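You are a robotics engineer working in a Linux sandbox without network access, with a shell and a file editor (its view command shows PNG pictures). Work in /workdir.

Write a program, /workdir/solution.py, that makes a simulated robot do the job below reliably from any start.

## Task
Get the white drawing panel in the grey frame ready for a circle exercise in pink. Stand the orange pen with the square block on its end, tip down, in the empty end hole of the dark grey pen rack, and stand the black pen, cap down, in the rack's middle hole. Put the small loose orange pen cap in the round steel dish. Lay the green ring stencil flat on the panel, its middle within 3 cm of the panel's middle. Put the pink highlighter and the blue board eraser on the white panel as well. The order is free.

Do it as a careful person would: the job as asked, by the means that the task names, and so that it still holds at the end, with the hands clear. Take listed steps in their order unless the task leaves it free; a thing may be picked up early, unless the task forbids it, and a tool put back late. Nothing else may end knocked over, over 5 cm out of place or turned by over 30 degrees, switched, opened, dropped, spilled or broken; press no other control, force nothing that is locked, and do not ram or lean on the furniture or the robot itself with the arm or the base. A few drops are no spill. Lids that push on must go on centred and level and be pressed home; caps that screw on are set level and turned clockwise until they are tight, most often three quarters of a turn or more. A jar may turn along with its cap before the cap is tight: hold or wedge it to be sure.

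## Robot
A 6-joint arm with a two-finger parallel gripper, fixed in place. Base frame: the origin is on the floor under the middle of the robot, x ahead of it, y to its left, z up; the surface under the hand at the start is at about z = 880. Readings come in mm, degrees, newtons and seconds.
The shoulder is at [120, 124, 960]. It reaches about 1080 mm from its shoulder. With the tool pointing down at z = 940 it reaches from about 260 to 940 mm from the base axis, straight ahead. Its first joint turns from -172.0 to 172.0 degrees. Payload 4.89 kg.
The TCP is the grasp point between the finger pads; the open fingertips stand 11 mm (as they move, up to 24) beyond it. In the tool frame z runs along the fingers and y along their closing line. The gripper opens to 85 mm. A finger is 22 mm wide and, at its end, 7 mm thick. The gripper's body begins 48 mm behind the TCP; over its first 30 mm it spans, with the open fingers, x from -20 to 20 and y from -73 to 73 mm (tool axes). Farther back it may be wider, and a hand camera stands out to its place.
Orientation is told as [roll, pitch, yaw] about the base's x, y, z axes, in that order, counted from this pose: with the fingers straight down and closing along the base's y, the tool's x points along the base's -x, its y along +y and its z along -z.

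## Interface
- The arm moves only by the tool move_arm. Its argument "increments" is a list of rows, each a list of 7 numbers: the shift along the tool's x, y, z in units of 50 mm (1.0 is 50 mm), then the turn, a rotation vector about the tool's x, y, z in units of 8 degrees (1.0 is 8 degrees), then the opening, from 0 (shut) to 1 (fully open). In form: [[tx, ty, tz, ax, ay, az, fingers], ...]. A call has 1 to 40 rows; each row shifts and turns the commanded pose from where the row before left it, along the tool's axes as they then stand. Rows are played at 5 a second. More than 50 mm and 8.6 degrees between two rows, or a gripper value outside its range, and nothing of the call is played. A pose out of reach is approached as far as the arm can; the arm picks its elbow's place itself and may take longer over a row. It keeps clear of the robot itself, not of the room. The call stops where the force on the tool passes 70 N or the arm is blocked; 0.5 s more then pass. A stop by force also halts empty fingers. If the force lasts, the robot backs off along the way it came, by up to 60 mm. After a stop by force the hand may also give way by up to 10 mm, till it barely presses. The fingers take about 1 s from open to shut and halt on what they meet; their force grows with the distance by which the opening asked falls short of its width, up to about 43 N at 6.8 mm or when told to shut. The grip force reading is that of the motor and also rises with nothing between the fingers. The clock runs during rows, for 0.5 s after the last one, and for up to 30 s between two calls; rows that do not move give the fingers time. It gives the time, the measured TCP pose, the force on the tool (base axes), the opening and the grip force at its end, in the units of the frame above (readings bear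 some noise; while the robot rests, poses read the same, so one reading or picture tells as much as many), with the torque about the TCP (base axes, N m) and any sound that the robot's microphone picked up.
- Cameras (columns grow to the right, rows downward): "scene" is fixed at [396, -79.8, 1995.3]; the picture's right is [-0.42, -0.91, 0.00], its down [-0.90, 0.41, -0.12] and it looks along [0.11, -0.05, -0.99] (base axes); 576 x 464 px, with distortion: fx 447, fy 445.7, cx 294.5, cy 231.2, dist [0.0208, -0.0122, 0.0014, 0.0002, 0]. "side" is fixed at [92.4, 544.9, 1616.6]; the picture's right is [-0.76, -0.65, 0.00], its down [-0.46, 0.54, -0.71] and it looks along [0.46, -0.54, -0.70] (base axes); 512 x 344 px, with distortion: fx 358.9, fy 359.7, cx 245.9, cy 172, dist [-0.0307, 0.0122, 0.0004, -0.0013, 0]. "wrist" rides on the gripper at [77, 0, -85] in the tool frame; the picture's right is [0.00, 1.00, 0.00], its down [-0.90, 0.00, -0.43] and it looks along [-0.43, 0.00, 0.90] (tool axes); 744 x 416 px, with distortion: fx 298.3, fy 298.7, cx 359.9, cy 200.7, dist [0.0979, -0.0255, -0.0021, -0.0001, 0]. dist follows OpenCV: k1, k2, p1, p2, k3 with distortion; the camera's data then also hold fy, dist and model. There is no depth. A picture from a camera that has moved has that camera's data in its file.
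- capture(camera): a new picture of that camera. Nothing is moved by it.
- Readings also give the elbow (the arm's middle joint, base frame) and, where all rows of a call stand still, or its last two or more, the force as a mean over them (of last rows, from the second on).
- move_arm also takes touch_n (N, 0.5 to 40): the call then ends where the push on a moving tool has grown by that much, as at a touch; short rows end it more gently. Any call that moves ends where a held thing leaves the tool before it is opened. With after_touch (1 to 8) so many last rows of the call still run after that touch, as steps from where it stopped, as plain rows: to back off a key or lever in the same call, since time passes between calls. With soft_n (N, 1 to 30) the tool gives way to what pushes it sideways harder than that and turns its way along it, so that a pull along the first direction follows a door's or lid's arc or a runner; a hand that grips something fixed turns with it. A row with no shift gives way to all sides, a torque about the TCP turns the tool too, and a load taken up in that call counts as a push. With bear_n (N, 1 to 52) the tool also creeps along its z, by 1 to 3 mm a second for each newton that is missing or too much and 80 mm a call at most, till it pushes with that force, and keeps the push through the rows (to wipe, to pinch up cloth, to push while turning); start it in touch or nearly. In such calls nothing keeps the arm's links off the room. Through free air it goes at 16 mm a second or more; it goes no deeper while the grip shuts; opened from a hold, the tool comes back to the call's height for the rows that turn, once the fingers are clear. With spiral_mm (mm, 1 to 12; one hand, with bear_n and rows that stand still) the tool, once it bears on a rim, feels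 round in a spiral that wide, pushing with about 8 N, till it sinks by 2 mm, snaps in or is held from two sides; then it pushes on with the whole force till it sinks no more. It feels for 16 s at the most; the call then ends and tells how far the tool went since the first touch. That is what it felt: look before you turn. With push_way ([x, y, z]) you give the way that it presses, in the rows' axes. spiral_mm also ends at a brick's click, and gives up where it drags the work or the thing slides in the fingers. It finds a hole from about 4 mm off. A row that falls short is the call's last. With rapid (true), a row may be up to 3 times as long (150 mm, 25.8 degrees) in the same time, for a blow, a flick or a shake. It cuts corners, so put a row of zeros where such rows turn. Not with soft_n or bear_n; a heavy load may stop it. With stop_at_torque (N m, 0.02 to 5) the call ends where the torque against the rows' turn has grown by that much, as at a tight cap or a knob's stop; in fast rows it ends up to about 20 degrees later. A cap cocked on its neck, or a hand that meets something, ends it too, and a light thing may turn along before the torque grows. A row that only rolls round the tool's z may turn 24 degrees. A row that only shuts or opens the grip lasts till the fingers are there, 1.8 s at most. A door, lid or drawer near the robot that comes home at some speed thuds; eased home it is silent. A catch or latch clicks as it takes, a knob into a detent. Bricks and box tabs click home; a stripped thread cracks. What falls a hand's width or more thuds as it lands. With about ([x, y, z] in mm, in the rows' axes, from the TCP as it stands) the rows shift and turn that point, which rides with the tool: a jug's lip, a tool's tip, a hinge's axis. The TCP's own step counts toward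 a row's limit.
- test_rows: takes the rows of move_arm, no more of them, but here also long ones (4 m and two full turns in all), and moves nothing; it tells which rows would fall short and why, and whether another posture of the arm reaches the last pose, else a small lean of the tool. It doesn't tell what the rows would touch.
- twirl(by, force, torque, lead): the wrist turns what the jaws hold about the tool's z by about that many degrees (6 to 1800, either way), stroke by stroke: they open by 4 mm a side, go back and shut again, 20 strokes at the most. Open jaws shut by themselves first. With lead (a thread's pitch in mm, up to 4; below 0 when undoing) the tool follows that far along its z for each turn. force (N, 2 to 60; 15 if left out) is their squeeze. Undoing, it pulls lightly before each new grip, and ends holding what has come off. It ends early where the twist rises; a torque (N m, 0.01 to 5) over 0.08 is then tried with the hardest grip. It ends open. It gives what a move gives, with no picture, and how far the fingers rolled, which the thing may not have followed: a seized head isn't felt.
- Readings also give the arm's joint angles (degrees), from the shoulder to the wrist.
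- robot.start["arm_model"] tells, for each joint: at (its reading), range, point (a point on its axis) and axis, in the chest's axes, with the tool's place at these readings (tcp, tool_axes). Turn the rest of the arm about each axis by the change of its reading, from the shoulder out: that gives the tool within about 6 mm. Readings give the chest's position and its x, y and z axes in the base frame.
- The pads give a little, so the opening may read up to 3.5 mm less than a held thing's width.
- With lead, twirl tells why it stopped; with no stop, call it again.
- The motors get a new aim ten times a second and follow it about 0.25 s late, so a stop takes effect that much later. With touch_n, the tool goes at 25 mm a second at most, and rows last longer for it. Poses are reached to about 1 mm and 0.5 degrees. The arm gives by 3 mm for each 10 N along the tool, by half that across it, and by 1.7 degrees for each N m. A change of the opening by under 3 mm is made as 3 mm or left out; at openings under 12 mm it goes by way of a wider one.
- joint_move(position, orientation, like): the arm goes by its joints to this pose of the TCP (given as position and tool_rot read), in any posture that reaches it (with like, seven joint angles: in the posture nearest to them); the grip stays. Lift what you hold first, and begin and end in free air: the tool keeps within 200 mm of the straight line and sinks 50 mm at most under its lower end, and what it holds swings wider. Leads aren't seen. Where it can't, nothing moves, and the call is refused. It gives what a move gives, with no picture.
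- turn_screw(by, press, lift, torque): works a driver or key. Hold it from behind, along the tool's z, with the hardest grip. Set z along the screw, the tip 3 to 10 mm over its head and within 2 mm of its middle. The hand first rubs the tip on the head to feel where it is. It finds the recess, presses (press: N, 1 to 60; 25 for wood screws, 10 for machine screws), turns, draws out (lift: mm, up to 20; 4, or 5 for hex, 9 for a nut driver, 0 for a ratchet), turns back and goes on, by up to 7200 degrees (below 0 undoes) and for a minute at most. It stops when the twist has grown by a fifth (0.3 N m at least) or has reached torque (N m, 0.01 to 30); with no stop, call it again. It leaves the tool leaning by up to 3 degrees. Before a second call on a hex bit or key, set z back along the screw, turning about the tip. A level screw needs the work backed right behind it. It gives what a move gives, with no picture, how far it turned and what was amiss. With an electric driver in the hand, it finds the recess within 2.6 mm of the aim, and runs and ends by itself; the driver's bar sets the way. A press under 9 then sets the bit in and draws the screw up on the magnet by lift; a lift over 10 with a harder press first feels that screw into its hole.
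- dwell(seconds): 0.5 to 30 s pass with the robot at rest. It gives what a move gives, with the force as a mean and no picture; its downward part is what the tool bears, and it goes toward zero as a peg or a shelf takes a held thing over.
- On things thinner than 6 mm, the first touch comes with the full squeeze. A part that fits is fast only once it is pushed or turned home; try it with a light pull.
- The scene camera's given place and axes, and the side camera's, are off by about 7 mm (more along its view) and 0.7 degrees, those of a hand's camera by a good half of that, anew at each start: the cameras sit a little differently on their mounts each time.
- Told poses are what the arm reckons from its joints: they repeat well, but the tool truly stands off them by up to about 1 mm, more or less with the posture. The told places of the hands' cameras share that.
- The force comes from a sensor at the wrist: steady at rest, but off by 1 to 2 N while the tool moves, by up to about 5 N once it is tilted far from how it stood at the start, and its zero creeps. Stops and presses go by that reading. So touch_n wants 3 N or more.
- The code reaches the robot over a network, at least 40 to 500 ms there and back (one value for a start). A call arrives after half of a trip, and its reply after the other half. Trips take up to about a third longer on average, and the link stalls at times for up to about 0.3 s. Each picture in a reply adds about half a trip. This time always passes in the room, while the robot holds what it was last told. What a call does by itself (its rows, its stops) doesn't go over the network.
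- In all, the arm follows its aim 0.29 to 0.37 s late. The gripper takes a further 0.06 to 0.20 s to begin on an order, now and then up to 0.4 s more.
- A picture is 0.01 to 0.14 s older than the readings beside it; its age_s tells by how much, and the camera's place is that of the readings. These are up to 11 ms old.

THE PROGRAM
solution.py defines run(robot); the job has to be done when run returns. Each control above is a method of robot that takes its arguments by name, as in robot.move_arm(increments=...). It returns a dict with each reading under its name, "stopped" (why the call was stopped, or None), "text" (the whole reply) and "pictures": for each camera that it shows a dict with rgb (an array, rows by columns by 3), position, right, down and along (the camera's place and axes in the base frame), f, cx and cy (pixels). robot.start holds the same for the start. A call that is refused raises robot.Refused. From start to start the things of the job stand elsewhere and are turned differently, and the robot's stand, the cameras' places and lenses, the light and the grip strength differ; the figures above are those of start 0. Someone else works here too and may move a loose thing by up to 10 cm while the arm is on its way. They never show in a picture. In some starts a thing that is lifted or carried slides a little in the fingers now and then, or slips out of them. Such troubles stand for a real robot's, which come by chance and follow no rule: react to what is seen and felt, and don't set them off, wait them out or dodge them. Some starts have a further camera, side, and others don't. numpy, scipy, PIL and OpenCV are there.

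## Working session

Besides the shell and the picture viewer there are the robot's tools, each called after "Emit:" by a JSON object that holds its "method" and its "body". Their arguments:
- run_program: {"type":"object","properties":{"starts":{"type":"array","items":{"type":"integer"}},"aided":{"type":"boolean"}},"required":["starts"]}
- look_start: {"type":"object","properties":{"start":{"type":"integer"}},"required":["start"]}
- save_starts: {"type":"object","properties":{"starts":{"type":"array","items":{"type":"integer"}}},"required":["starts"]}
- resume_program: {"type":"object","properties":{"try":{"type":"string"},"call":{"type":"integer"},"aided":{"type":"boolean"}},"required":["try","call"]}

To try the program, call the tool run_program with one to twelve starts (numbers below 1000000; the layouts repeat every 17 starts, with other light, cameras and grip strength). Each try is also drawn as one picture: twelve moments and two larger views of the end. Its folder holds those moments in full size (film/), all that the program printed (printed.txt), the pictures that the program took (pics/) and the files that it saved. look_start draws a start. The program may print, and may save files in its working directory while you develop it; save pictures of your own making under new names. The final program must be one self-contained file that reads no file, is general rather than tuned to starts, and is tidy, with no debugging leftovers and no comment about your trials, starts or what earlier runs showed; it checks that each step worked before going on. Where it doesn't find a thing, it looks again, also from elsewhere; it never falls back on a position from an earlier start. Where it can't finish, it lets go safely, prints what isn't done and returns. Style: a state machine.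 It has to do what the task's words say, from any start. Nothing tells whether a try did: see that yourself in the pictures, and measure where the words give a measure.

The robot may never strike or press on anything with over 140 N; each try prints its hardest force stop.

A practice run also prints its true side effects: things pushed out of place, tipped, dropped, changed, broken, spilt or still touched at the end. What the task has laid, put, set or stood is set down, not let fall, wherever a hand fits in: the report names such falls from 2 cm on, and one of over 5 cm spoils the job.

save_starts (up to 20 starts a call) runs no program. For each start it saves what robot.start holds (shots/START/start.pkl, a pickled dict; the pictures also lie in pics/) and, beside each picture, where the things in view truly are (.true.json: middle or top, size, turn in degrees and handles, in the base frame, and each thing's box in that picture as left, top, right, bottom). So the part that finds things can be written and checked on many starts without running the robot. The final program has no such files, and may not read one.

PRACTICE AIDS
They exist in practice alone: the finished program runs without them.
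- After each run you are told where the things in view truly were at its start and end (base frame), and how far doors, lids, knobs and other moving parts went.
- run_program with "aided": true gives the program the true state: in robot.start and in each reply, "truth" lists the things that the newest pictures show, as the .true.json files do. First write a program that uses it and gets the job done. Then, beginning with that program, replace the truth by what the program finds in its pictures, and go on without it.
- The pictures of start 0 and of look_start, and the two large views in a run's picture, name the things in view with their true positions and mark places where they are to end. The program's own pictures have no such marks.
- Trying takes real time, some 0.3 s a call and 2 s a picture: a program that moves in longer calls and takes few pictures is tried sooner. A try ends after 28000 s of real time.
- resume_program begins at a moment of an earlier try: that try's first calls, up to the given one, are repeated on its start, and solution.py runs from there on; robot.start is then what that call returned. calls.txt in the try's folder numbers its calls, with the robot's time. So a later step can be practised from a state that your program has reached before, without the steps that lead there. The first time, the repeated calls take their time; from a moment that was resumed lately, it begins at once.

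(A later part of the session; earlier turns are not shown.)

Emit:
{"method": "run_program", "body": {"starts": [10,11,14], "aided": true}}

```text
start 10: the program ran to its end; ended at 631 s after 269 calls; force stops 0; side effects: none; picture: runs/018_start10/film.png
truly, at the start (base frame, mm): pen middle [759.0, 167.0, 894.0], turned 107.0 degrees; pen rack first hole top [490.0, -166.0, 886.0], turned -90.0 degrees; worn pen middle [382.0, -22.0, 886.0], turned -90.0 degrees; pen rack third hole top [490.0, -250.0, 886.0], turned -90.0 degrees; pen cap middle [490.0, 69.0, 893.0], turned -90.0 degrees; steel parts dish middle [473.0, 246.0, 901.0], turned 116.0 degrees; circle stencil middle [493.0, -599.0, 881.0], turned 63.0 degrees; white drawing panel top [748.0, 74.0, 885.0], turned -90.0 degrees; highlighter middle [774.0, -132.0, 888.0], turned 21.0 degrees; board eraser middle [820.0, -298.0, 894.0], turned 67.0 degrees; pen middle [490.0, -334.0, 961.0], turned -93.0 degrees; pen middle [490.0, -292.0, 961.0], turned -88.0 degrees; pen middle [490.0, -208.0, 961.0], turned -86.0 degrees; pen rack middle [490.0, -250.0, 914.0], turned -90.0 degrees; light knob middle [305.0, -320.0, 785.0], turned to 90.0 degrees (shut 0.0, open 90.0); main switch middle [306.0, -220.0, 785.0], turned to 90.0 degrees (shut 0.0, open 90.0)
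truly, at the end (base frame, mm): pen middle [493.0, -166.0, 954.0], turned 91.0 degrees; pen rack first hole top [490.0, -166.0, 886.0], turned -90.0 degrees; worn pen middle [491.0, -249.0, 961.0], turned -71.0 degrees; pen rack third hole top [490.0, -250.0, 886.0], turned -90.0 degrees; pen cap middle [474.0, 245.0, 907.0], turned -90.0 degrees; steel parts dish middle [473.0, 246.0, 901.0], turned 116.0 degrees; circle stencil middle [749.0, 75.0, 886.0], turned 126.0 degrees; white drawing panel top [748.0, 74.0, 885.0], turned -90.0 degrees; highlighter middle [746.0, -16.0, 893.0], turned 0.0 degrees; board eraser middle [750.0, 165.0, 899.0], turned 0.0 degrees; white drawing panel middle [748.0, 67.0, 884.0], turned -90.0 degrees; drawing frame middle [750.0, 75.0, 883.0], turned -90.0 degrees; wavy front clamp lever middle [641.0, 265.0, 894.0], turned to -0.0 degrees (shut 0.0, open 90.0); wavy contour stand middle [669.0, 296.0, 1019.0], turned -135.0 degrees; wavy rear clamp lever middle [691.0, 315.0, 894.0], turned to -0.0 degrees (shut 0.0, open 90.0); pen middle [490.0, -208.0, 961.0], turned -86.0 degrees
truly, parts that move: light knob turns from 0 (shut) to 90 (open) degrees: 90 at the start, 90 to 90 on the way, 90 at the end; main switch turns from 0 (shut) to 90 (open) degrees: 90 at the start, 90 to 90 on the way, 90 at the end; wavy front clamp lever turns from 0 (shut) to 90 (open) degrees: -0 at the start, -0 to -0 on the way, -0 at the end; wavy rear clamp lever turns from 0 (shut) to 90 (open) degrees: -0 at the start, -0 to -0 on the way, -0 at the end; spiral front clamp lever turns from 0 (shut) to 90 (open) degrees: -0 at the start, -0 to -0 on the way, -0 at the end; pen drawer slides from 0 (shut) to 400 (open) mm: 0 at the start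, 0 to 0 on the way, 0 at the end; spiral rear clamp lever turns from 0 (shut) to 90 (open) degrees: -0 at the start, -0 to -0 on the way, -0 at the end; wand switch slides from 0 (shut) to 8 (open) mm: 0 at the start, 0 to 0 on the way, 0 at the end
EXP ring [-55, 0] ok {'ring': 1} 27
EXP ring [-70, 0] ok {'ring': 1} 27
EXP ring [-82, 0] ok {'ring': 2} 28
EXP ring [-95, 0] ok {'ring': 1} 52

start 11: the program ran to its end; ended at 708 s after 291 calls; force stops 0; side effects: stencil doesn't lie flat; picture: runs/018_start11/film.png
truly, at the start (base frame, mm): pen middle [809.0, 217.0, 894.0], turned 107.0 degrees; pen rack first hole top [540.0, -116.0, 886.0], turned -90.0 degrees; worn pen middle [432.0, 28.0, 886.0], turned -90.0 degrees; pen rack third hole top [540.0, -200.0, 886.0], turned -90.0 degrees; pen cap middle [540.0, 119.0, 893.0], turned -90.0 degrees; steel parts dish middle [500.0, 366.0, 901.0], turned -57.0 degrees; circle stencil middle [477.0, -601.0, 881.0], turned -70.0 degrees; white drawing panel top [798.0, 124.0, 885.0], turned -90.0 degrees; highlighter middle [700.0, -247.0, 888.0], turned -149.0 degrees; board eraser middle [917.0, -334.0, 894.0], turned 107.0 degrees; pen cap middle [369.0, 27.0, 885.0], turned -90.0 degrees; wavy front clamp lever middle [691.0, 315.0, 894.0], turned to -0.0 degrees (shut 0.0, open 90.0); wavy contour stand middle [719.0, 346.0, 1019.0], turned -135.0 degrees; pen middle [540.0, -158.0, 961.0], turned -86.0 degrees
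truly, at the end (base frame, mm): pen middle [544.0, -117.0, 954.0], turned 92.0 degrees; pen rack first hole top [540.0, -116.0, 886.0], turned -90.0 degrees; worn pen middle [544.0, -201.0, 962.0], turned -70.0 degrees; pen cap middle [500.0, 361.0, 907.0], turned -89.0 degrees; steel parts dish middle [500.0, 366.0, 901.0], turned -57.0 degrees; circle stencil middle [683.0, 127.0, 889.0], turned 7.0 degrees; white drawing panel top [798.0, 124.0, 885.0], turned -90.0 degrees; highlighter middle [804.0, 32.0, 893.0], turned 180.0 degrees; board eraser middle [802.0, 212.0, 899.0], turned 179.0 degrees; pen middle [540.0, -158.0, 961.0], turned -86.0 degrees; pen middle [540.0, -242.0, 961.0], turned -88.0 degrees; pen rack middle [540.0, -200.0, 914.0], turned -90.0 degrees; pen cap middle [540.0, -201.0, 900.0], turned -70.0 degrees; pen middle [540.0, -284.0, 961.0], turned -93.0 degrees; white drawing panel middle [798.0, 117.0, 884.0], turned -90.0 degrees; drawing frame middle [800.0, 125.0, 883.0], turned -90.0 degrees
truly, parts that move: wavy front clamp lever turns from 0 (shut) to 90 (open) degrees: -0 at the start, -0 to -0 on the way, -0 at the end; wavy rear clamp lever turns from 0 (shut) to 90 (open) degrees: -0 at the start, -0 to -0 on the way, -0 at the end; spiral front clamp lever turns from 0 (shut) to 90 (open) degrees: -0 at the start, -0 to -0 on the way, -0 at the end; spiral rear clamp lever turns from 0 (shut) to 90 (open) degrees: -0 at the start, -0 to -0 on the way, -0 at the end; main switch turns from 0 (shut) to 90 (open) degrees: 90 at the start, 90 to 90 on the way, 90 at the end; wand switch slides from 0 (shut) to 8 (open) mm: 0 at the start, 0 to 0 on the way, 0 at the end; emergency stop slides from 0 (shut) to 8 (open) mm: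 0 at the start, 0 to 0 on the way, 0 at the end; light knob turns from 0 (shut) to 90 (open) degrees: 90 at the start, 90 to 90 on the way, 90 at the end
eraser, grasp: the fingers are 0 mm apart
ring, carry: stopped in row 16: the held thing left the tool; the commanded pose is now the measured one
EXP ring [-135, 5] ok {'ring': 1} 30
EXP ring [-120, 5] FAILED {'ring': 12} 115

start 14: the program ran to its end; ended at 590 s after 208 calls; force stops 0; side effects: none; picture: runs/018_start14/film.png
truly, at the start (base frame, mm): pen middle [761.0, -454.0, 894.0], turned 62.0 degrees; pen rack first hole top [335.0, -499.0, 886.0], turned -135.0 degrees; worn pen middle [360.0, -321.0, 886.0], turned -135.0 degrees; pen rack third hole top [276.0, -559.0, 886.0], turned -135.0 degrees; pen cap middle [502.0, -333.0, 893.0], turned -135.0 degrees; steel parts dish middle [505.0, -158.0, 901.0], turned 161.0 degrees; circle stencil middle [-13.0, -641.0, 881.0], turned 95.0 degrees; white drawing panel top [687.0, -512.0, 885.0], turned -135.0 degrees; highlighter middle [376.0, -633.0, 888.0], turned -141.0 degrees; board eraser middle [502.0, -793.0, 894.0], turned -138.0 degrees; pen middle [216.0, -618.0, 961.0], turned -138.0 degrees; pen middle [246.0, -588.0, 961.0], turned -133.0 degrees; pen middle [306.0, -529.0, 961.0], turned -131.0 degrees; pen rack middle [276.0, -559.0, 914.0], turned -135.0 degrees
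truly, at the end (base frame, mm): pen middle [332.0, -499.0, 954.0], turned 46.0 degrees; pen rack first hole top [335.0, -499.0, 886.0], turned -135.0 degrees; worn pen middle [276.0, -558.0, 961.0], turned -115.0 degrees; pen rack third hole top [276.0, -559.0, 886.0], turned -135.0 degrees; pen cap middle [503.0, -158.0, 907.0], turned -120.0 degrees; steel parts dish middle [505.0, -158.0, 901.0], turned 161.0 degrees; circle stencil middle [689.0, -511.0, 886.0], turned 159.0 degrees; white drawing panel top [686.0, -513.0, 885.0], turned -135.0 degrees; highlighter middle [628.0, -579.0, 893.0], turned 135.0 degrees; board eraser middle [747.0, -458.0, 899.0], turned -45.0 degrees
truly, parts that move: wavy front clamp lever turns from 0 (shut) to 90 (open) degrees: -0 at the start, -0 to -0 on the way, -0 at the end; wavy rear clamp lever turns from 0 (shut) to 90 (open) degrees: -0 at the start, -0 to -0 on the way, -0 at the end; spiral front clamp lever turns from 0 (shut) to 90 (open) degrees: -0 at the start, -0 to -0 on the way, -0 at the end; pen drawer slides from 0 (shut) to 400 (open) mm: 0 at the start, 0 to 0 on the way, 0 at the end; main switch turns from 0 (shut) to 90 (open) degrees: 90 at the start, 90 to 90 on the way, 90 at the end; spiral rear clamp lever turns from 0 (shut) to 90 (open) degrees: -0 at the start, -0 to -0 on the way, -0 at the end; wand switch slides from 0 (shut) to 8 (open) mm: 0 at the start, 0 to 0 on the way, 0 at the end; emergency stop slides from 0 (shut) to 8 (open) mm: 0 at the start, 0 to 0 on the way, 0 at the end
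eraser, reach: the fingers met something on their way down
ring, carry: stopped in row 5: the held thing left the tool; the commanded pose is now the measured one
ring, carry: stopped in row 7: the held thing left the tool; the commanded pose is now the measured one
```

```bash
cd /workdir && ls && ls runs | tail -20 && wc -l src/* && cat build.sh
```

```text
build.sh
ed.py
ex_drop.py
ex_ring.py
exlib.py
held.pkl
heldset.py
lg.sh
mont.py
o1.txt
o2.txt
pic.py
pics
prog.py
runs
shots
solution.py
src
start0
t_6.py
t_h.py
t_h2.py
t_k.py
t_mc.py
t_p.py
t_plan.py
t_scene.py
t_self.py
t_self2.py
t_self3.py
t_self4.py
tl.py
v
vis.py
012_start3
013_start1
013_start3
013_start6
013_start7
014_start0
014_start2
015_start14
016_start126
016_start13
016_start14
017_start14
017_start4
017_start5
017_start6
017_start8
017_start9
018_start10
018_start11
018_start14
  101 src/a_head.py
  124 src/b_models.py
  301 src/c_vision.py
  182 src/d_cell.py
  248 src/e_arm.py
  253 src/f_plan.py
  347 src/g_job.py
   54 src/z_debug.py
 1610 total
#!/bin/bash
cd /workdir; cat src/[a-x]_*.py > prog.py; cp prog.py solution.py
if [ "$1" = dbg ]; then cat src/z_debug.py >> solution.py; fi
```

```bash
cd /workdir && grep -n "EXP" runs/018_start11/log.txt | head -20; awk '/EXP ring \[-120/{f=1} f{print}' runs/018_start11/log.txt | cut -c1-220 | head -120
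```

```text
389:EXP ring [-135, 5]
433:EXP ring [-120, 5]
EXP ring [-120, 5]
    mv t=572.7 n=4 [689.2, 101.6, 1076.5] [-0.3, -25.3, 9.4] F[-1.8, 0.3, -0.6] o=83.5/85 g=0.1  
   PIC 59 wrist t=572.7
     search ring r=224 0.2s [(0.97, [800.0, 119.0, 886.0], 0)] true-est [ 1.   2.5 -0.2]
    mv t=576.0 n=9 [799.2, 119.0, 1005.2] [0.1, -0.1, -0.5] F[-0.2, -0.2, 0.7] o=83.5/85 g=0.0  
REACH ring
    mv t=577.5 n=3 [799.2, 119.0, 1005.3] [0.1, -0.1, -0.5] F[-0.2, -0.3, 0.3] o=83.5/82 g=0.0  
    mv t=579.3 n=5 [800.3, 118.9, 938.1] [0.1, 0.1, -0.5] F[-0.4, 0.0, 0.4] o=83.5/82 g=0.1  
    mv t=583.2 n=17 touch [800.1, 118.4, 898.4] [-0.2, 0.0, -0.5] F[-0.6, -1.3, 4.4] o=78.8/82 g=2.2 stopped in row 16: the force on the tool changed by as much as was asked; the commanded pose now lies on the row's line
GRASP ring
    mv t=585.2 n=3 [800.4, 118.2, 900.9] [-0.2, -0.1, -0.5] F[-2.0, 0.0, 10.3] o=71.4/68 g=19.1  
    mv t=587.9 n=9 [681.3, 126.8, 912.7] [0.0, 0.3, -0.5] F[0.2, -0.1, -0.5] o=71.4/68 g=19.1  
    mv t=589.7 n=3 [681.3, 126.8, 912.7] [0.0, 0.3, -0.5] F[0.1, 0.2, -0.7] o=83.5/83 g=0.1  
    mv t=591.5 n=5 [681.3, 126.8, 977.7] [0.0, 0.3, -0.5] F[0.1, -1.0, -0.3] o=83.5/83 g=0.1  
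    mv t=593.0 n=3 [681.4, 126.8, 977.7] [0.0, 0.3, -0.5] F[-0.1, -0.7, -0.1] o=83.5/85 g=0.1  
FIND ring
    mv t=595.7 n=9 [570.5, 104.6, 1075.7] [0.2, -25.9, 11.8] F[-2.7, 0.4, -1.2] o=83.5/85 g=0.0  
   PIC 60 wrist t=595.7
     search ring r=224 0.3s [] 
    mv t=600.7 n=18 [705.8, -97.8, 1054.1] [0.0, -45.3, 96.6] F[0.3, 1.9, -1.5] o=83.5/85 g=0.1  
   PIC 61 wrist t=600.7
     search ring r=266 0.3s [] 
    mv t=607.2 n=25 [535.9, -71.3, 1191.2] [0.1, 0.3, -8.5] F[0.3, -0.7, -0.6] o=83.5/85 g=0.1  
    mv t=613.1 n=25 [145.4, 474.7, 1188.4] [-0.1, 0.4, 79.6] F[-0.3, 0.0, -0.2] o=83.5/85 g=0.1  
   PIC 62 scene t=613.1
     search ring r=850 0.5s [(0.86, [686.0, 127.0, 881.0], 0)] true-est [-3.2 -0.2  7.8]
    mv t=619.5 n=22 [577.4, 106.8, 1075.8] [0.5, -25.4, 11.5] F[-2.3, -0.5, -0.5] o=83.5/85 g=0.0  
   PIC 63 wrist t=619.5
     search ring r=224 0.3s [] 
    mv t=623.4 n=12 [377.5, 99.0, 1139.7] [-0.4, -35.5, 61.1] F[-1.5, 0.4, -1.2] o=83.5/85 g=0.0  
   PIC 64 wrist t=623.4
     search ring r=322 0.2s [] 
    mv t=628.4 n=17 [320.7, -15.0, 1198.0] [0.1, -20.3, -3.4] F[-1.6, -1.0, 0.0] o=83.5/85 g=0.1  
   PIC 65 wrist t=628.4
     search ring r=322 0.5s [] 
    mv t=632.9 n=13 [315.4, -247.8, 1141.3] [-0.1, -35.6, -44.2] F[-1.7, -1.6, 0.5] o=83.5/85 g=0.1  
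   PIC 66 wrist t=632.9
     search ring r=322 0.1s [] 
    mv t=636.1 n=10 [589.3, -262.8, 1139.9] [-0.1, -35.3, -26.4] F[-2.3, -1.2, -0.1] o=83.5/85 g=0.0  
   PIC 67 wrist t=636.1
     search ring r=322 0.1s [] 
    mv t=639.3 n=10 [563.7, 14.8, 1140.1] [0.1, -35.7, 1.7] F[-2.8, -1.0, -1.1] o=83.5/85 g=0.0  
   PIC 68 wrist t=639.3
     search ring r=322 0.3s [] 
PRINT ring FIND the ring is not to be seen
RECOVER ring
FIND ring
    mv t=642.6 n=9 [539.9, 14.1, 1190.4] [0.0, -0.1, 1.7] F[-0.5, -0.6, -0.3] o=83.5/85 g=0.0  
    mv t=647.9 n=22 [144.8, 473.8, 1191.4] [0.4, 0.2, 79.8] F[-0.1, 0.3, 0.7] o=83.5/85 g=0.1  
   PIC 69 scene t=647.9
     search ring r=850 0.3s [(0.86, [686.0, 127.0, 881.0], 0)] true-est [-3.2 -0.2  7.8]
    mv t=654.0 n=22 [576.7, 106.2, 1077.8] [0.2, -25.4, 11.3] F[-2.5, -0.5, -0.7] o=83.5/85 g=0.0  
   PIC 70 wrist t=654.0
     search ring r=224 0.2s [] 
    mv t=657.7 n=12 [377.2, 97.7, 1139.9] [-0.4, -35.4, 61.5] F[-1.9, 0.6, -1.4] o=83.5/85 g=0.1  
   PIC 71 wrist t=657.7
     search ring r=322 0.3s [] 
    mv t=662.7 n=17 [320.5, -15.4, 1197.9] [-0.2, -20.2, -3.3] F[-2.6, -0.5, 0.0] o=83.5/85 g=0.0  
   PIC 72 wrist t=662.7
     search ring r=322 0.2s [] 
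    mv t=666.8 n=13 [314.6, -247.2, 1139.9] [0.1, -35.2, -44.2] F[-1.6, -1.1, -0.4] o=83.5/85 g=0.1  
   PIC 73 wrist t=666.8
     search ring r=322 0.1s [] 
    mv t=670.1 n=10 [589.6, -264.3, 1141.3] [0.2, -35.6, -26.9] F[-2.2, -1.1, -0.3] o=83.5/85 g=0.0  
   PIC 74 wrist t=670.1
     search ring r=322 0.1s [] 
    mv t=673.3 n=10 [563.5, 14.8, 1139.9] [-0.2, -35.7, 1.5] F[-3.1, -0.5, -0.6] o=83.5/85 g=0.0  
   PIC 75 wrist t=673.3
     search ring r=322 0.2s [] 
PRINT ring FIND the ring is not to be seen
RECOVER ring
FIND ring
    mv t=676.5 n=9 [539.7, 14.0, 1190.3] [0.0, 0.1, 1.8] F[0.1, -0.3, -0.6] o=83.5/85 g=0.0  
    mv t=681.8 n=22 [142.6, 471.3, 1191.1] [0.1, 0.1, 80.1] F[-0.3, -0.3, 0.4] o=83.5/85 g=0.1  
   PIC 76 scene t=681.8
     search ring r=850 0.5s [(0.87, [686.0, 127.0, 881.0], 0)] true-est [-3.2 -0.2  7.8]
    mv t=688.2 n=22 [576.5, 106.2, 1076.4] [0.2, -25.3, 11.4] F[-2.5, -0.3, -0.7] o=83.5/85 g=0.1  
   PIC 77 wrist t=688.2
     search ring r=224 0.3s [] 
    mv t=692.1 n=12 [377.6, 98.9, 1139.7] [-0.3, -35.7, 61.1] F[-1.7, 0.5, -1.4] o=83.5/85 g=0.0  
   PIC 78 wrist t=692.1
     search ring r=322 0.4s [] 
    mv t=697.2 n=17 [320.3, -15.5, 1197.5] [-0.4, -20.4, -3.0] F[-2.2, -0.2, 0.2] o=83.5/85 g=0.0  
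   PIC 79 wrist t=697.2
     search ring r=322 0.4s [] 
    mv t=701.6 n=13 [314.6, -247.6, 1140.0] [0.2, -35.1, -44.4] F[-1.6, -1.0, 0.1] o=83.5/85 g=0.1  
   PIC 80 wrist t=701.6
     search ring r=322 0.1s [] 
    mv t=704.8 n=10 [590.1, -263.3, 1140.5] [-0.3, -35.5, -26.4] F[-2.6, -0.9, -0.3] o=83.5/85 g=0.0  
   PIC 81 wrist t=704.8
     search ring r=322 0.1s [] 
    mv t=708.1 n=10 [563.9, 14.8, 1141.1] [0.4, -35.4, 1.2] F[-3.5, -1.2, -1.1] o=83.5/85 g=0.0  
   PIC 82 wrist t=708.1
     search ring r=322 0.3s [] 
PRINT ring FIND the ring is not to be seen
RECOVER ring
```

```bash
cd /workdir && cat src/a_head.py src/b_models.py src/c_vision.py
```

```text
"""Gets the drawing panel ready for a circle exercise.

The scene camera gives a first idea of where things are.  The wrist camera is
then calibrated on the bench, and each thing is found from close by, by fitting
the outline of its model to the picture.  A state machine (class Job) takes the
things in turn: find, grasp, carry low, set down by touch, check.

Lengths are in mm, angles in degrees, places in the robot's base frame.
"""

import heapq
import itertools
from collections import Counter
from dataclasses import dataclass
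from enum import Enum, auto
from functools import cached_property

import cv2
import numpy as np
from scipy.ndimage import map_coordinates
from scipy.optimize import least_squares, minimize
from scipy.spatial.transform import Rotation


class Setback(Exception):
    """A step did not work out."""


# --------------------------------------------------------------------------
# Geometry
# --------------------------------------------------------------------------

X, Y, Z = np.eye(3)
TOOL_DOWN = np.diag([-1.0, 1.0, -1.0])


def turn(axis, degrees):
    return cv2.Rodrigues(np.radians(degrees) * np.asarray(axis, float))[0]


def turn_vector(axes):
    return np.degrees(Rotation.from_matrix(axes).as_rotvec())


def wrap(degrees):
    return (degrees + 180.0) % 360.0 - 180.0


def bearing(vector):
    return float(np.degrees(np.arctan2(vector[1], vector[0])))


def length(vector):
    return float(np.linalg.norm(vector))


def ramp(value, zero, one):
    return np.clip((value - zero) / (one - zero), 0.0, 1.0)


@dataclass
class Pose:
    """A place and three axes (the columns of a matrix)."""

    at: np.ndarray
    axes: np.ndarray

    def __call__(self, points):
        return np.asarray(points, float) @ self.axes.T + self.at

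    def __matmul__(self, other):
        return Pose(self(other.at), self.axes @ other.axes)

    def inverse(self):
        return Pose(-self.at @ self.axes, self.axes.T)

    def shifted(self, by):
        return Pose(self.at + by, self.axes)

    def at_height(self, z):
        return self.shifted((z - self.at[2]) * Z)

    @property
    def yaw(self):
        return bearing(self.axes[:, 0])


def box(x, y, z):
    return np.array(list(itertools.product(x, y, z)), float)


def disc(radius, z, x=0.0):
    angle = np.linspace(0, 2 * np.pi, 32, endpoint=False)
    return np.column_stack([x + radius * np.cos(angle), radius * np.sin(angle), np.full(32, z)])


def rod(start, end, radius):
    """A cylinder along x."""
    return np.vstack([disc(radius, x)[::2, [2, 0, 1]] for x in (start, end)])


# --------------------------------------------------------------------------
# What the things look like
# --------------------------------------------------------------------------

BENCH_HEIGHT = 880.0
PANEL_HALF, PANEL_TOP = np.array([84.0, 134.0]), 5.0
FRAME_HALF, FRAME_TOP = np.array([106.0, 156.0]), 10.0
RACK_HALF, RACK_TOP = np.array([106.0, 31.0]), 68.0
HOLE_PITCH, HOLE_RADIUS, HOLE_DEPTH = 42.0, 8.5, 62.0
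PEN_RADIUS, PEN_TOP = 5.6, 152.0
DISH_RADIUS, DISH_TOP, DISH_FLOOR_RADIUS, DISH_FLOOR = 73.0, 42.0, 62.0, 14.0
RING_OUTER, RING_INNER = 36.0, 25.0


@dataclass
class Part:
    """A convex piece of one look, and how much it counts; below 0 it is an opening in another."""

    look: str
    points: np.ndarray
    weight: float = 1.0


@dataclass
class Model:
    """A thing in one way of resting.  Its x runs along its length, a pen's from tip to rear.

    half: its half size.  rests: where along x it touches down, and how high its
    origin's line then is.  period: the turn after which it looks the same (0 if round).
    ends: how much more the outline counts at the thing's two ends.
    """

    parts: list
    half: tuple
    rests: tuple
    period: float
    detail: float = 3.0
    least_fit: float = 0.5
    ends: float = 0.0


def ring_model():
    parts = [Part("green", disc(RING_OUTER, 0.5)), Part("green", disc(RING_INNER, 0.5), -1.0)]
    return Model(parts, (RING_OUTER, RING_OUTER, 1.0), ((0.0, 1.0),), 0.0)


def dish_model():
    parts = [Part("edge", disc(DISH_RADIUS, DISH_TOP)), Part("edge", disc(DISH_FLOOR_RADIUS, DISH_FLOOR), -1.0)]
    return Model(parts, (DISH_RADIUS, DISH_RADIUS, DISH_TOP), ((0.0, 0.0),), 0.0, detail=5.0)


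def panel_model():
    x, y = PANEL_HALF
    parts = [Part("white", box((-x, x), (-y, y), (FRAME_TOP - 2.0,)))]
    return Model(parts, (*FRAME_HALF, FRAME_TOP), ((0.0, 0.0),), 180.0, detail=9.0)


def rack_model():
    x, y = RACK_HALF
    parts = [Part("dark", box((-x, x), (-y, y), (0.0, RACK_TOP)))]
    return Model(parts, (x, y, RACK_TOP), ((0.0, 0.0),), 180.0, detail=5.0)


MODELS = {
    "panel": [panel_model()],
    "rack": [rack_model()],
    "dish": [dish_model()],
    "ring": [ring_model()],
    "eraser": [
        Model([Part("blue", box((-49.5, 49.5), (-20.5, 20.5), (-7.0, 13.0)))],
              (51.0, 22.0, 14.0), ((-40.0, 14.0), (40.0, 14.0)), 180.0, least_fit=0.4)
    ],
    "highlighter": [
        Model([Part("pink", rod(-58, 58, 8.5))], (67.0, 8.5, 8.5), ((-50.0, 8.5), (50.0, 8.5)), 180.0)
    ],
    "cap": [
        Model([Part("vermilion", rod(-13.5, 13.5, PEN_RADIUS)[:, [1, 2, 0]])],
              (PEN_RADIUS, PEN_RADIUS, 13.5), ((0.0, 13.5),), 0.0),
        Model([Part("vermilion", rod(-13.5, 13.5, PEN_RADIUS))],
              (13.5, PEN_RADIUS, PEN_RADIUS), ((0.0, PEN_RADIUS),), 180.0),
    ],
    "black pen": [
        Model([Part("slim", rod(-72.5, 41.5, PEN_RADIUS)), Part("beige", rod(49, 67.5, PEN_RADIUS), 2.5)],
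              (72.5, PEN_RADIUS, PEN_RADIUS), ((-65.0, PEN_RADIUS), (65.0, PEN_RADIUS)), 360.0)
    ],
    "orange pen": [
        Model([Part("orange", rod(-49.5, 39.5, PEN_RADIUS)),
               Part("orange", box((43.5, 68.5), (-12.5, 12.5), (-12.5, 12.5)))],
              (68.5, 12.5, 12.5), ((-49.5, PEN_RADIUS), (43.5, 12.5)), 360.0)
    ],
}

# The pens as the wrist camera sees them in the fingers.
HELD = {
    "black pen": Model([Part("slim", np.vstack([rod(-71.5, -71.5, 3.0), rod(-67.5, -8, PEN_RADIUS)])),
                        Part("beige", box((50.0, 68.5), (-PEN_RADIUS, PEN_RADIUS), (4.0,)), 0.7)],
                       (72.5, PEN_RADIUS, PEN_RADIUS), (), 360.0, detail=1.6, ends=8.0),
    "orange pen": Model([Part("orange", np.vstack([rod(-49.0, -49.0, 5.0), box((38.0,), (-5.2, 5.2), (4.0,))])),
                         Part("orange", box((44.0, 68.0), (-12.0, 12.0), (12.5,)), 0.3)],
                        (68.5, 12.5, 12.5), (), 360.0, detail=1.6, ends=8.0),
}
HOLE = Model([Part("black", disc(HOLE_RADIUS, 0.0))], (HOLE_RADIUS, HOLE_RADIUS, 0.0), (), 0.0)


@dataclass
class Sighting:
    model: Model
    pose: Pose
    fit: float = 0.0


def is_upright(pose):
    """Whether a pen stands on its tip."""
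    return pose.axes[2, 0] > 0.9


def hull(model):
    """Points on the outside of a thing."""
    x, y, z = model.half
    if not model.period:
        return np.vstack([disc(x, -z)[::2], disc(x, z)[::2]])
    return box(np.linspace(-x, x, 11), (-y, y), (-z, z))


# --------------------------------------------------------------------------
# Pictures
# --------------------------------------------------------------------------

# Hue, hue tolerance and half of the usual saturation, in the plane log(R/G), log(B/G).
COLOURS = {
    "green": (-163.0, 16.0, 0.22),
    "blue": (122.0, 16.0, 0.22),
    "pink": (21.0, 11.0, 0.17),
    "orange": (-60.0, 11.0, 0.36),
    "vermilion": (-24.0, 9.0, 0.28),
    "beige": (-65.0, 22.0, 0.10),
}


def finger_reach(opening):
    """How far the fingertips stand beyond the TCP."""
    return float(np.interp(opening, [0, 20, 30, 44, 60, 72, 85], [24.4, 24.4, 23.7, 22.0, 19.1, 15.8, 11.1]))


def fingertips(opening):
    """The outer corners of the fingertips, in the tool's frame."""
    return box((-11, 11), (-opening / 2 - 7, opening / 2 + 7), (finger_reach(opening),))


class View:
    """One picture with its camera."""

    def __init__(self, picture):
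        self.rgb = np.asarray(picture["rgb"], np.float32)
        axes = np.column_stack([picture["right"], picture["down"], picture["along"]])
        self.told = Pose(np.array(picture["position"], float), Rotation.from_matrix(axes).as_matrix())
        self.camera = self.told
        self.focal = np.array([picture["f"], picture.get("fy", picture["f"])], float)
        self.middle = np.array([picture["cx"], picture["cy"]], float)
        self.dist = np.array(picture.get("dist", np.zeros(5)), float)
        self.open = np.ones(self.rgb.shape[:2], np.float32)
        self.maps = {}

    def project(self, points):
        seen = self.camera.inverse()(points)
        depth = np.maximum(seen[..., 2], 1.0)
        x, y = (np.clip(seen[..., i] / depth, -1.6, 1.6) for i in (0, 1))
        k1, k2, p1, p2, k3 = self.dist
        r2 = np.minimum(x * x + y * y, 2.4)
        radial = 1 + r2 * (k1 + r2 * (k2 + r2 * k3))
        bent = [x * radial + 2 * p1 * x * y + p2 * (r2 + 2 * x * x),
                y * radial + 2 * p2 * x * y + p1 * (r2 + 2 * y * y)]
        return np.stack(bent, axis=-1) * self.focal + self.middle

    def pixel_size(self, point):
        return max(float(self.camera.inverse()(point)[2]), 30.0) / self.focal[0]

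    def hide_fingers(self, tool, opening):
        """Marks the part of a wrist picture that the gripper fills."""
        tip, inner = finger_reach(opening) + 2, opening / 2 - 1
        for side in (-1, 1):
            pad = box((-13, 13), side * np.array([inner, inner + 14]), (tip - 36, tip))
            links = np.vstack([box((-16, 16), side * np.array([inner - 2, inner + 26]), (tip - 32,)),
                               box((-20, 20), side * np.array([8, 78]), (-50,))])
            for points in (pad, links):
                outline = cv2.convexHull(self.project(tool(points)).astype(np.int32))
                cv2.fillConvexPoly(self.open, outline, 0.0)

    def sample(self, image, pixels):
        return map_coordinates(image, [pixels[..., 1], pixels[..., 0]], order=1, mode="constant")

    def top_view(self, image, places):
        pixels = self.project(places).astype(np.float32)
        return cv2.remap(image, pixels[..., 0], pixels[..., 1], cv2.INTER_LINEAR)

    @cached_property
    def plain(self):
        """The pixels that are neither dark nor burnt out; most of them are grey."""
        brightest = self.rgb.max(axis=2)
        return (brightest > 70) & (brightest < 245) | (brightest == np.median(brightest).round())

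    @cached_property
    def chroma(self):
        logs = np.log(cv2.GaussianBlur(self.rgb, (0, 0), 0.6) + 12.0)
        chroma = logs[..., [0, 2]] - logs[..., [1]]
        return chroma - np.median(chroma[self.plain], axis=0)

    @cached_property
    def light(self):
        logs = np.log(cv2.GaussianBlur(self.rgb.mean(axis=2), (0, 0), 0.6) + 12.0)
        return logs - np.median(logs[self.plain])

    def looks(self, look):
        """A map that is higher, by about 1, where the picture has this look."""
        if look not in self.maps:
            self.maps[look] = self._look_map(look).astype(np.float32)
        return self.maps[look]

    def _look_map(self, look):
        red, blue = self.chroma[..., 0], self.chroma[..., 1]
        strength = np.hypot(red, blue)
        grey = ramp(strength, 0.35, 0.2)
        if look in COLOURS:
            hue, tolerance, half = COLOURS[look]
            off = np.abs(wrap(np.degrees(np.arctan2(blue, red)) - hue))
            found = ramp(strength, 0.6 * half, 1.4 * half) * ramp(off, 1.6 * tolerance, tolerance)
            return found * ramp(strength, 0.6, 0.4) if look == "beige" else found
        if look == "white":
            tint = cv2.GaussianBlur(0.5 * red + 0.85 * blue, (0, 0), 1.0)
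            return np.clip(tint / 0.045, -1.2, 1.4) * grey
        if look == "slim":
            height = max(self.camera.at[2] - BENCH_HEIGHT, 100.0)
            size = 2 * int(14.0 * self.focal[0] / height) + 3
            kernel = cv2.getStructuringElement(cv2.MORPH_ELLIPSE, (size, size))
            return ramp(cv2.morphologyEx(self.light, cv2.MORPH_BLACKHAT, kernel), 0.12, 0.6) * grey
        if look == "dark":
            return ramp(self.light, -0.25, -0.65)
        if look == "black":
            return -self.light / 0.5
        return np.clip(-self.light / 0.25, -1.0, 2.0)


def outline_fit(view, model, pose, reach):
    """How well the picture changes across the model's outline: 1 is a full step all round.

    Gives the mean over the whole outline, and the share of the outline that is in view.
    """
    steps = np.array([0.35, 0.7, 1.0]) * max(reach / view.pixel_size(pose.at), 1.5)
    lengthwise = view.project(pose(X)) - view.project(pose.at)
    lengthwise /= length(lengthwise) + 1e-9
    gain = total = seen = 0.0
    for part in model.parts:
        corners = cv2.convexHull(view.project(pose(part.points)).astype(np.float32))[:, 0].astype(float)
        sides = np.roll(corners, -1, axis=0) - corners
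        spans = np.linalg.norm(sides, axis=1) + 1e-9
        reached = np.cumsum(spans)
        along = (np.arange(160) + 0.5) / 160 * reached[-1]
        side = np.searchsorted(reached, along)
        way = sides[side] / spans[side, None]
        points = corners[side] + way * (along - reached[side] + spans[side])[:, None]
        normals = way[:, ::-1] * (1.0, -1.0)
        outward = steps[:, None, None] * normals
        image = view.looks(part.look)
        step = (view.sample(image, points - outward) - view.sample(image, points + outward)).mean(axis=0)
        step = np.abs(step) if part.look == "edge" else np.sign(part.weight) * step
        visible = view.sample(view.open, points - outward[-1]) * view.sample(view.open, points + outward[-1])
        weights = abs(part.weight) * reached[-1] * (1 + model.ends * (normals @ lengthwise) ** 2)
        gain += weights @ (1.25 * np.tanh(step / 0.9) * visible)
        seen += weights @ visible
        total += weights.sum()
    return gain / total, seen / total


def fit_outline(view, model, place, scales, stiffness=0.0):
    """Fits place(change) to the picture; scales are the changes that move it by about 1 mm."""
    scales = np.array(scales, float)

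    def misfit(change, reach):
        return stiffness * np.sum(change ** 2) - outline_fit(view, model, place(change * scales), reach)[0]

    change = np.zeros(len(scales))
    for reach in (2.0 * model.detail, model.detail):
        simplex = np.vstack([change, change + 0.8 * reach * np.eye(len(scales))])
        options = {"initial_simplex": simplex, "xatol": 0.05, "fatol": 1e-3, "maxfev": 80 * len(scales)}
        change = minimize(misfit, change, args=(reach,), method="Nelder-Mead", options=options).x
    pose = place(change * scales)
    fit, seen = outline_fit(view, model, pose, model.detail)
    return Sighting(model, pose, fit / max(seen, 0.7))


def fit_held(view, model, tool, held):
    """A pen's pose in the fingers, between which it may have slid and turned."""
    hinge = held.inverse().at[0] * X

    def place(change):
        slide, pivot, aside, skew = change
        turned = Pose(hinge + aside * Y, turn(Z, skew) @ turn(Y, pivot))
        return tool @ held @ turned @ Pose(slide * X - hinge, np.eye(3))

    def fit_near(start):
        found = fit_outline(view, model, lambda change: place(change + start), (1.0, 1.5, 0.5, 0.3), 1e-4)
        return found.fit - 0.002 * np.abs(start).sum(), found.pose

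    starts = sorted(itertools.product(range(-21, 22, 3), range(-45, 16, 3), [0], [0]),
                    key=lambda start: -outline_fit(view, model, place(start), 3.5)[0])
    fit, pose = max(map(fit_near, [(0, 0, 0, 0), *starts[:3]]), key=lambda found: found[0])
    if fit < 0.3:
        raise Setback("the pen is not seen in the fingers")
    return tool.inverse() @ pose


def fit_hole(view, hole):
    """The middle of a hole's mouth, from a place near by."""
    found = fit_outline(view, HOLE, lambda change: Pose(hole + (*change, 0.0), np.eye(3)), (1.0, 1.0))
    if found.fit < HOLE.least_fit:
        raise Setback("the hole is not where it was")
    return found.pose.at


def fit_standing(view, model, hole):
    """The pose of a pen that stands in this hole, or None."""
    mouth = HOLE_DEPTH - model.half[0]
    parts = [Part(part.look, np.maximum(part.points, (mouth + 12, -99, -99)), part.weight) for part in model.parts]

    def place(change):
        axes = turn((*change[:2], 0.0), 1.0) @ turn(Z, bearing(hole - view.camera.at)) @ turn(Y, -90)
        return Pose(hole + (*change[2:], 0.0), axes) @ Pose(-mouth * X, np.eye(3))

    visible = Model(parts, model.half, (), 0.0, detail=4.0)
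    found = fit_outline(view, visible, place, (1.0, 1.0, 0.5, 0.5), stiffness=2e-4)
    return found.pose if found.fit > 0.4 else None


def template(model, look, yaw, step):
    """The model's parts of one look from above: positive on them, negative around them."""
    margin = 2.5 * model.detail
    half = int((length(model.half[:2]) + margin) / step) + 2
    filled = np.zeros((2 * half + 1, 2 * half + 1), np.uint8)
    for part in model.parts:
        if part.look == look:
            corners = ((part.points @ turn(Z, yaw).T)[:, :2] / step + half) * 16
            cv2.fillConvexPoly(filled, cv2.convexHull(corners.astype(np.int32)), int(part.weight > 0), shift=4)
    around = (cv2.distanceTransform(1 - filled, cv2.DIST_L2, 3) * step <= margin) & (filled == 0)
    return (filled / filled.sum() - around / around.sum()).astype(np.float32)


def likely_places(view, model, middle, radius, height, allowed, count):
    """The places (x, y, yaw) where the model, seen from above, matches best."""
    step = max(model.detail * 0.7, radius / 300.0)
    offsets = np.arange(-radius - model.half[0], radius + model.half[0], step)
    xs, ys = np.meshgrid(middle[0] + offsets, middle[1] + offsets)
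    places = np.stack([xs, ys, np.full_like(xs, height)], axis=-1)
    looks = sorted({part.look for part in model.parts})
    tops = {look: view.top_view(view.looks(look) * view.open, places) for look in looks}
    if any(np.ptp(top) < 0.3 for top in tops.values()):
        return []
    turn_step = np.clip(1.2 * np.degrees(model.detail * 2 / max(model.half[:2])), 4.0, 30.0)
    yaws = np.arange(0.0, model.period, turn_step) if model.period else [0.0]
    best, best_yaw = np.full(xs.shape, -np.inf), np.zeros(xs.shape)
    for yaw in yaws:
        match = np.mean([cv2.filter2D(tops[look], -1, template(model, look, yaw, step),
                                      borderType=cv2.BORDER_CONSTANT) for look in looks], axis=0)
        best_yaw[match > best] = yaw
        best = np.maximum(best, match)
    best[(view.top_view(view.open, places) < 0.5) | ~allowed(places)] = -np.inf
    found = []
    while len(found) < count and best.max() > 0.15:
        peak = np.unravel_index(best.argmax(), best.shape)
        found.append((xs[peak], ys[peak], best_yaw[peak]))
        best[np.hypot(xs - xs[peak], ys - ys[peak]) < max(0.6 * max(model.half[:2]), 20.0)] = -np.inf
    return found


def calibrate_mount(views, middle):
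    """Finds how the wrist camera truly sits, from marks on the bench seen in several views.

    Gives the correction in the camera's own axes and the height of the bench, or None.
    """
    offsets = np.arange(-260.0, 260.0)
    xs, ys = np.meshgrid(middle[0] + offsets, middle[1] + offsets)
    places = np.stack([xs, ys, np.full_like(xs, middle[2])], axis=-1)
    patch, roam = 11, 15
    tops = [cv2.GaussianBlur(view.top_view(view.light, places), (0, 0), 1.0) for view in views]
    room = np.ones((2 * (patch + roam) + 1,) * 2, np.uint8)
    clear = [cv2.erode((view.top_view(view.open, places) > 0.99).astype(np.uint8), room, borderValue=0)
             for view in views]
    pairs = []
    for first, second in itertools.combinations(range(len(views)), 2):
        marks = cv2.goodFeaturesToTrack(tops[first], 80, 0.02, 18, mask=clear[first] & clear[second],
                                        blockSize=9)
        for u, v in [] if marks is None else marks[:, 0].astype(int):
            window = patch + roam
            match = cv2.matchTemplate(tops[second][v - window:v + window + 1, u - window:u + window + 1],
                                      tops[first][v - patch:v + patch + 1, u - patch:u + patch + 1],
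                                      cv2.TM_CCOEFF_NORMED)
            _, peak, _, (i, j) = cv2.minMaxLoc(match)
            if peak > 0.85 and 0 < i < 2 * roam and 0 < j < 2 * roam:
                fine = [(a - c) / (2 * (a - 2 * b + c) - 1e-9)
                        for a, b, c in (match[j, i - 1:i + 2], match[j - 1:j + 2, i])]
                moved = places[v, u] + (i - roam + fine[0], j - roam + fine[1], 0.0)
                pairs.append([(views[k].told, views[k].camera.inverse()(point))
                              for k, point in ((first, places[v, u]), (second, moved))])
    if len(pairs) < 40:
        return None
    origins = np.array([[told.at for told, _ in pair] for pair in pairs])
    axes = np.array([[told.axes for told, _ in pair] for pair in pairs])
    rays = np.array([[ray for _, ray in pair] for pair in pairs])

    def gaps(values):
        starts = origins + axes @ values[:3]
        ways = np.einsum("pkij,pkj->pki", axes @ turn(values[3:6], 1.0), rays)
        hits = starts + ways * ((middle[2] + values[6] - starts[..., 2]) / ways[..., 2])[..., None]
        return (hits[:, 0] - hits[:, 1])[:, :2]

    def residuals(values):
        return np.concatenate([gaps(values).ravel(), values / [4, 4, 6, 0.4, 0.4, 0.4, 6]])

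    values = np.zeros(7)
    for tolerance in (4.0, 1.5, 0.7):
        values = least_squares(residuals, values, loss="cauchy", f_scale=tolerance).x
    if np.sum(np.linalg.norm(gaps(values), axis=1) < 1.5) < 30:
        return None
    return Pose(values[:3], turn(values[3:6], 1.0)), middle[2] + values[6]
```

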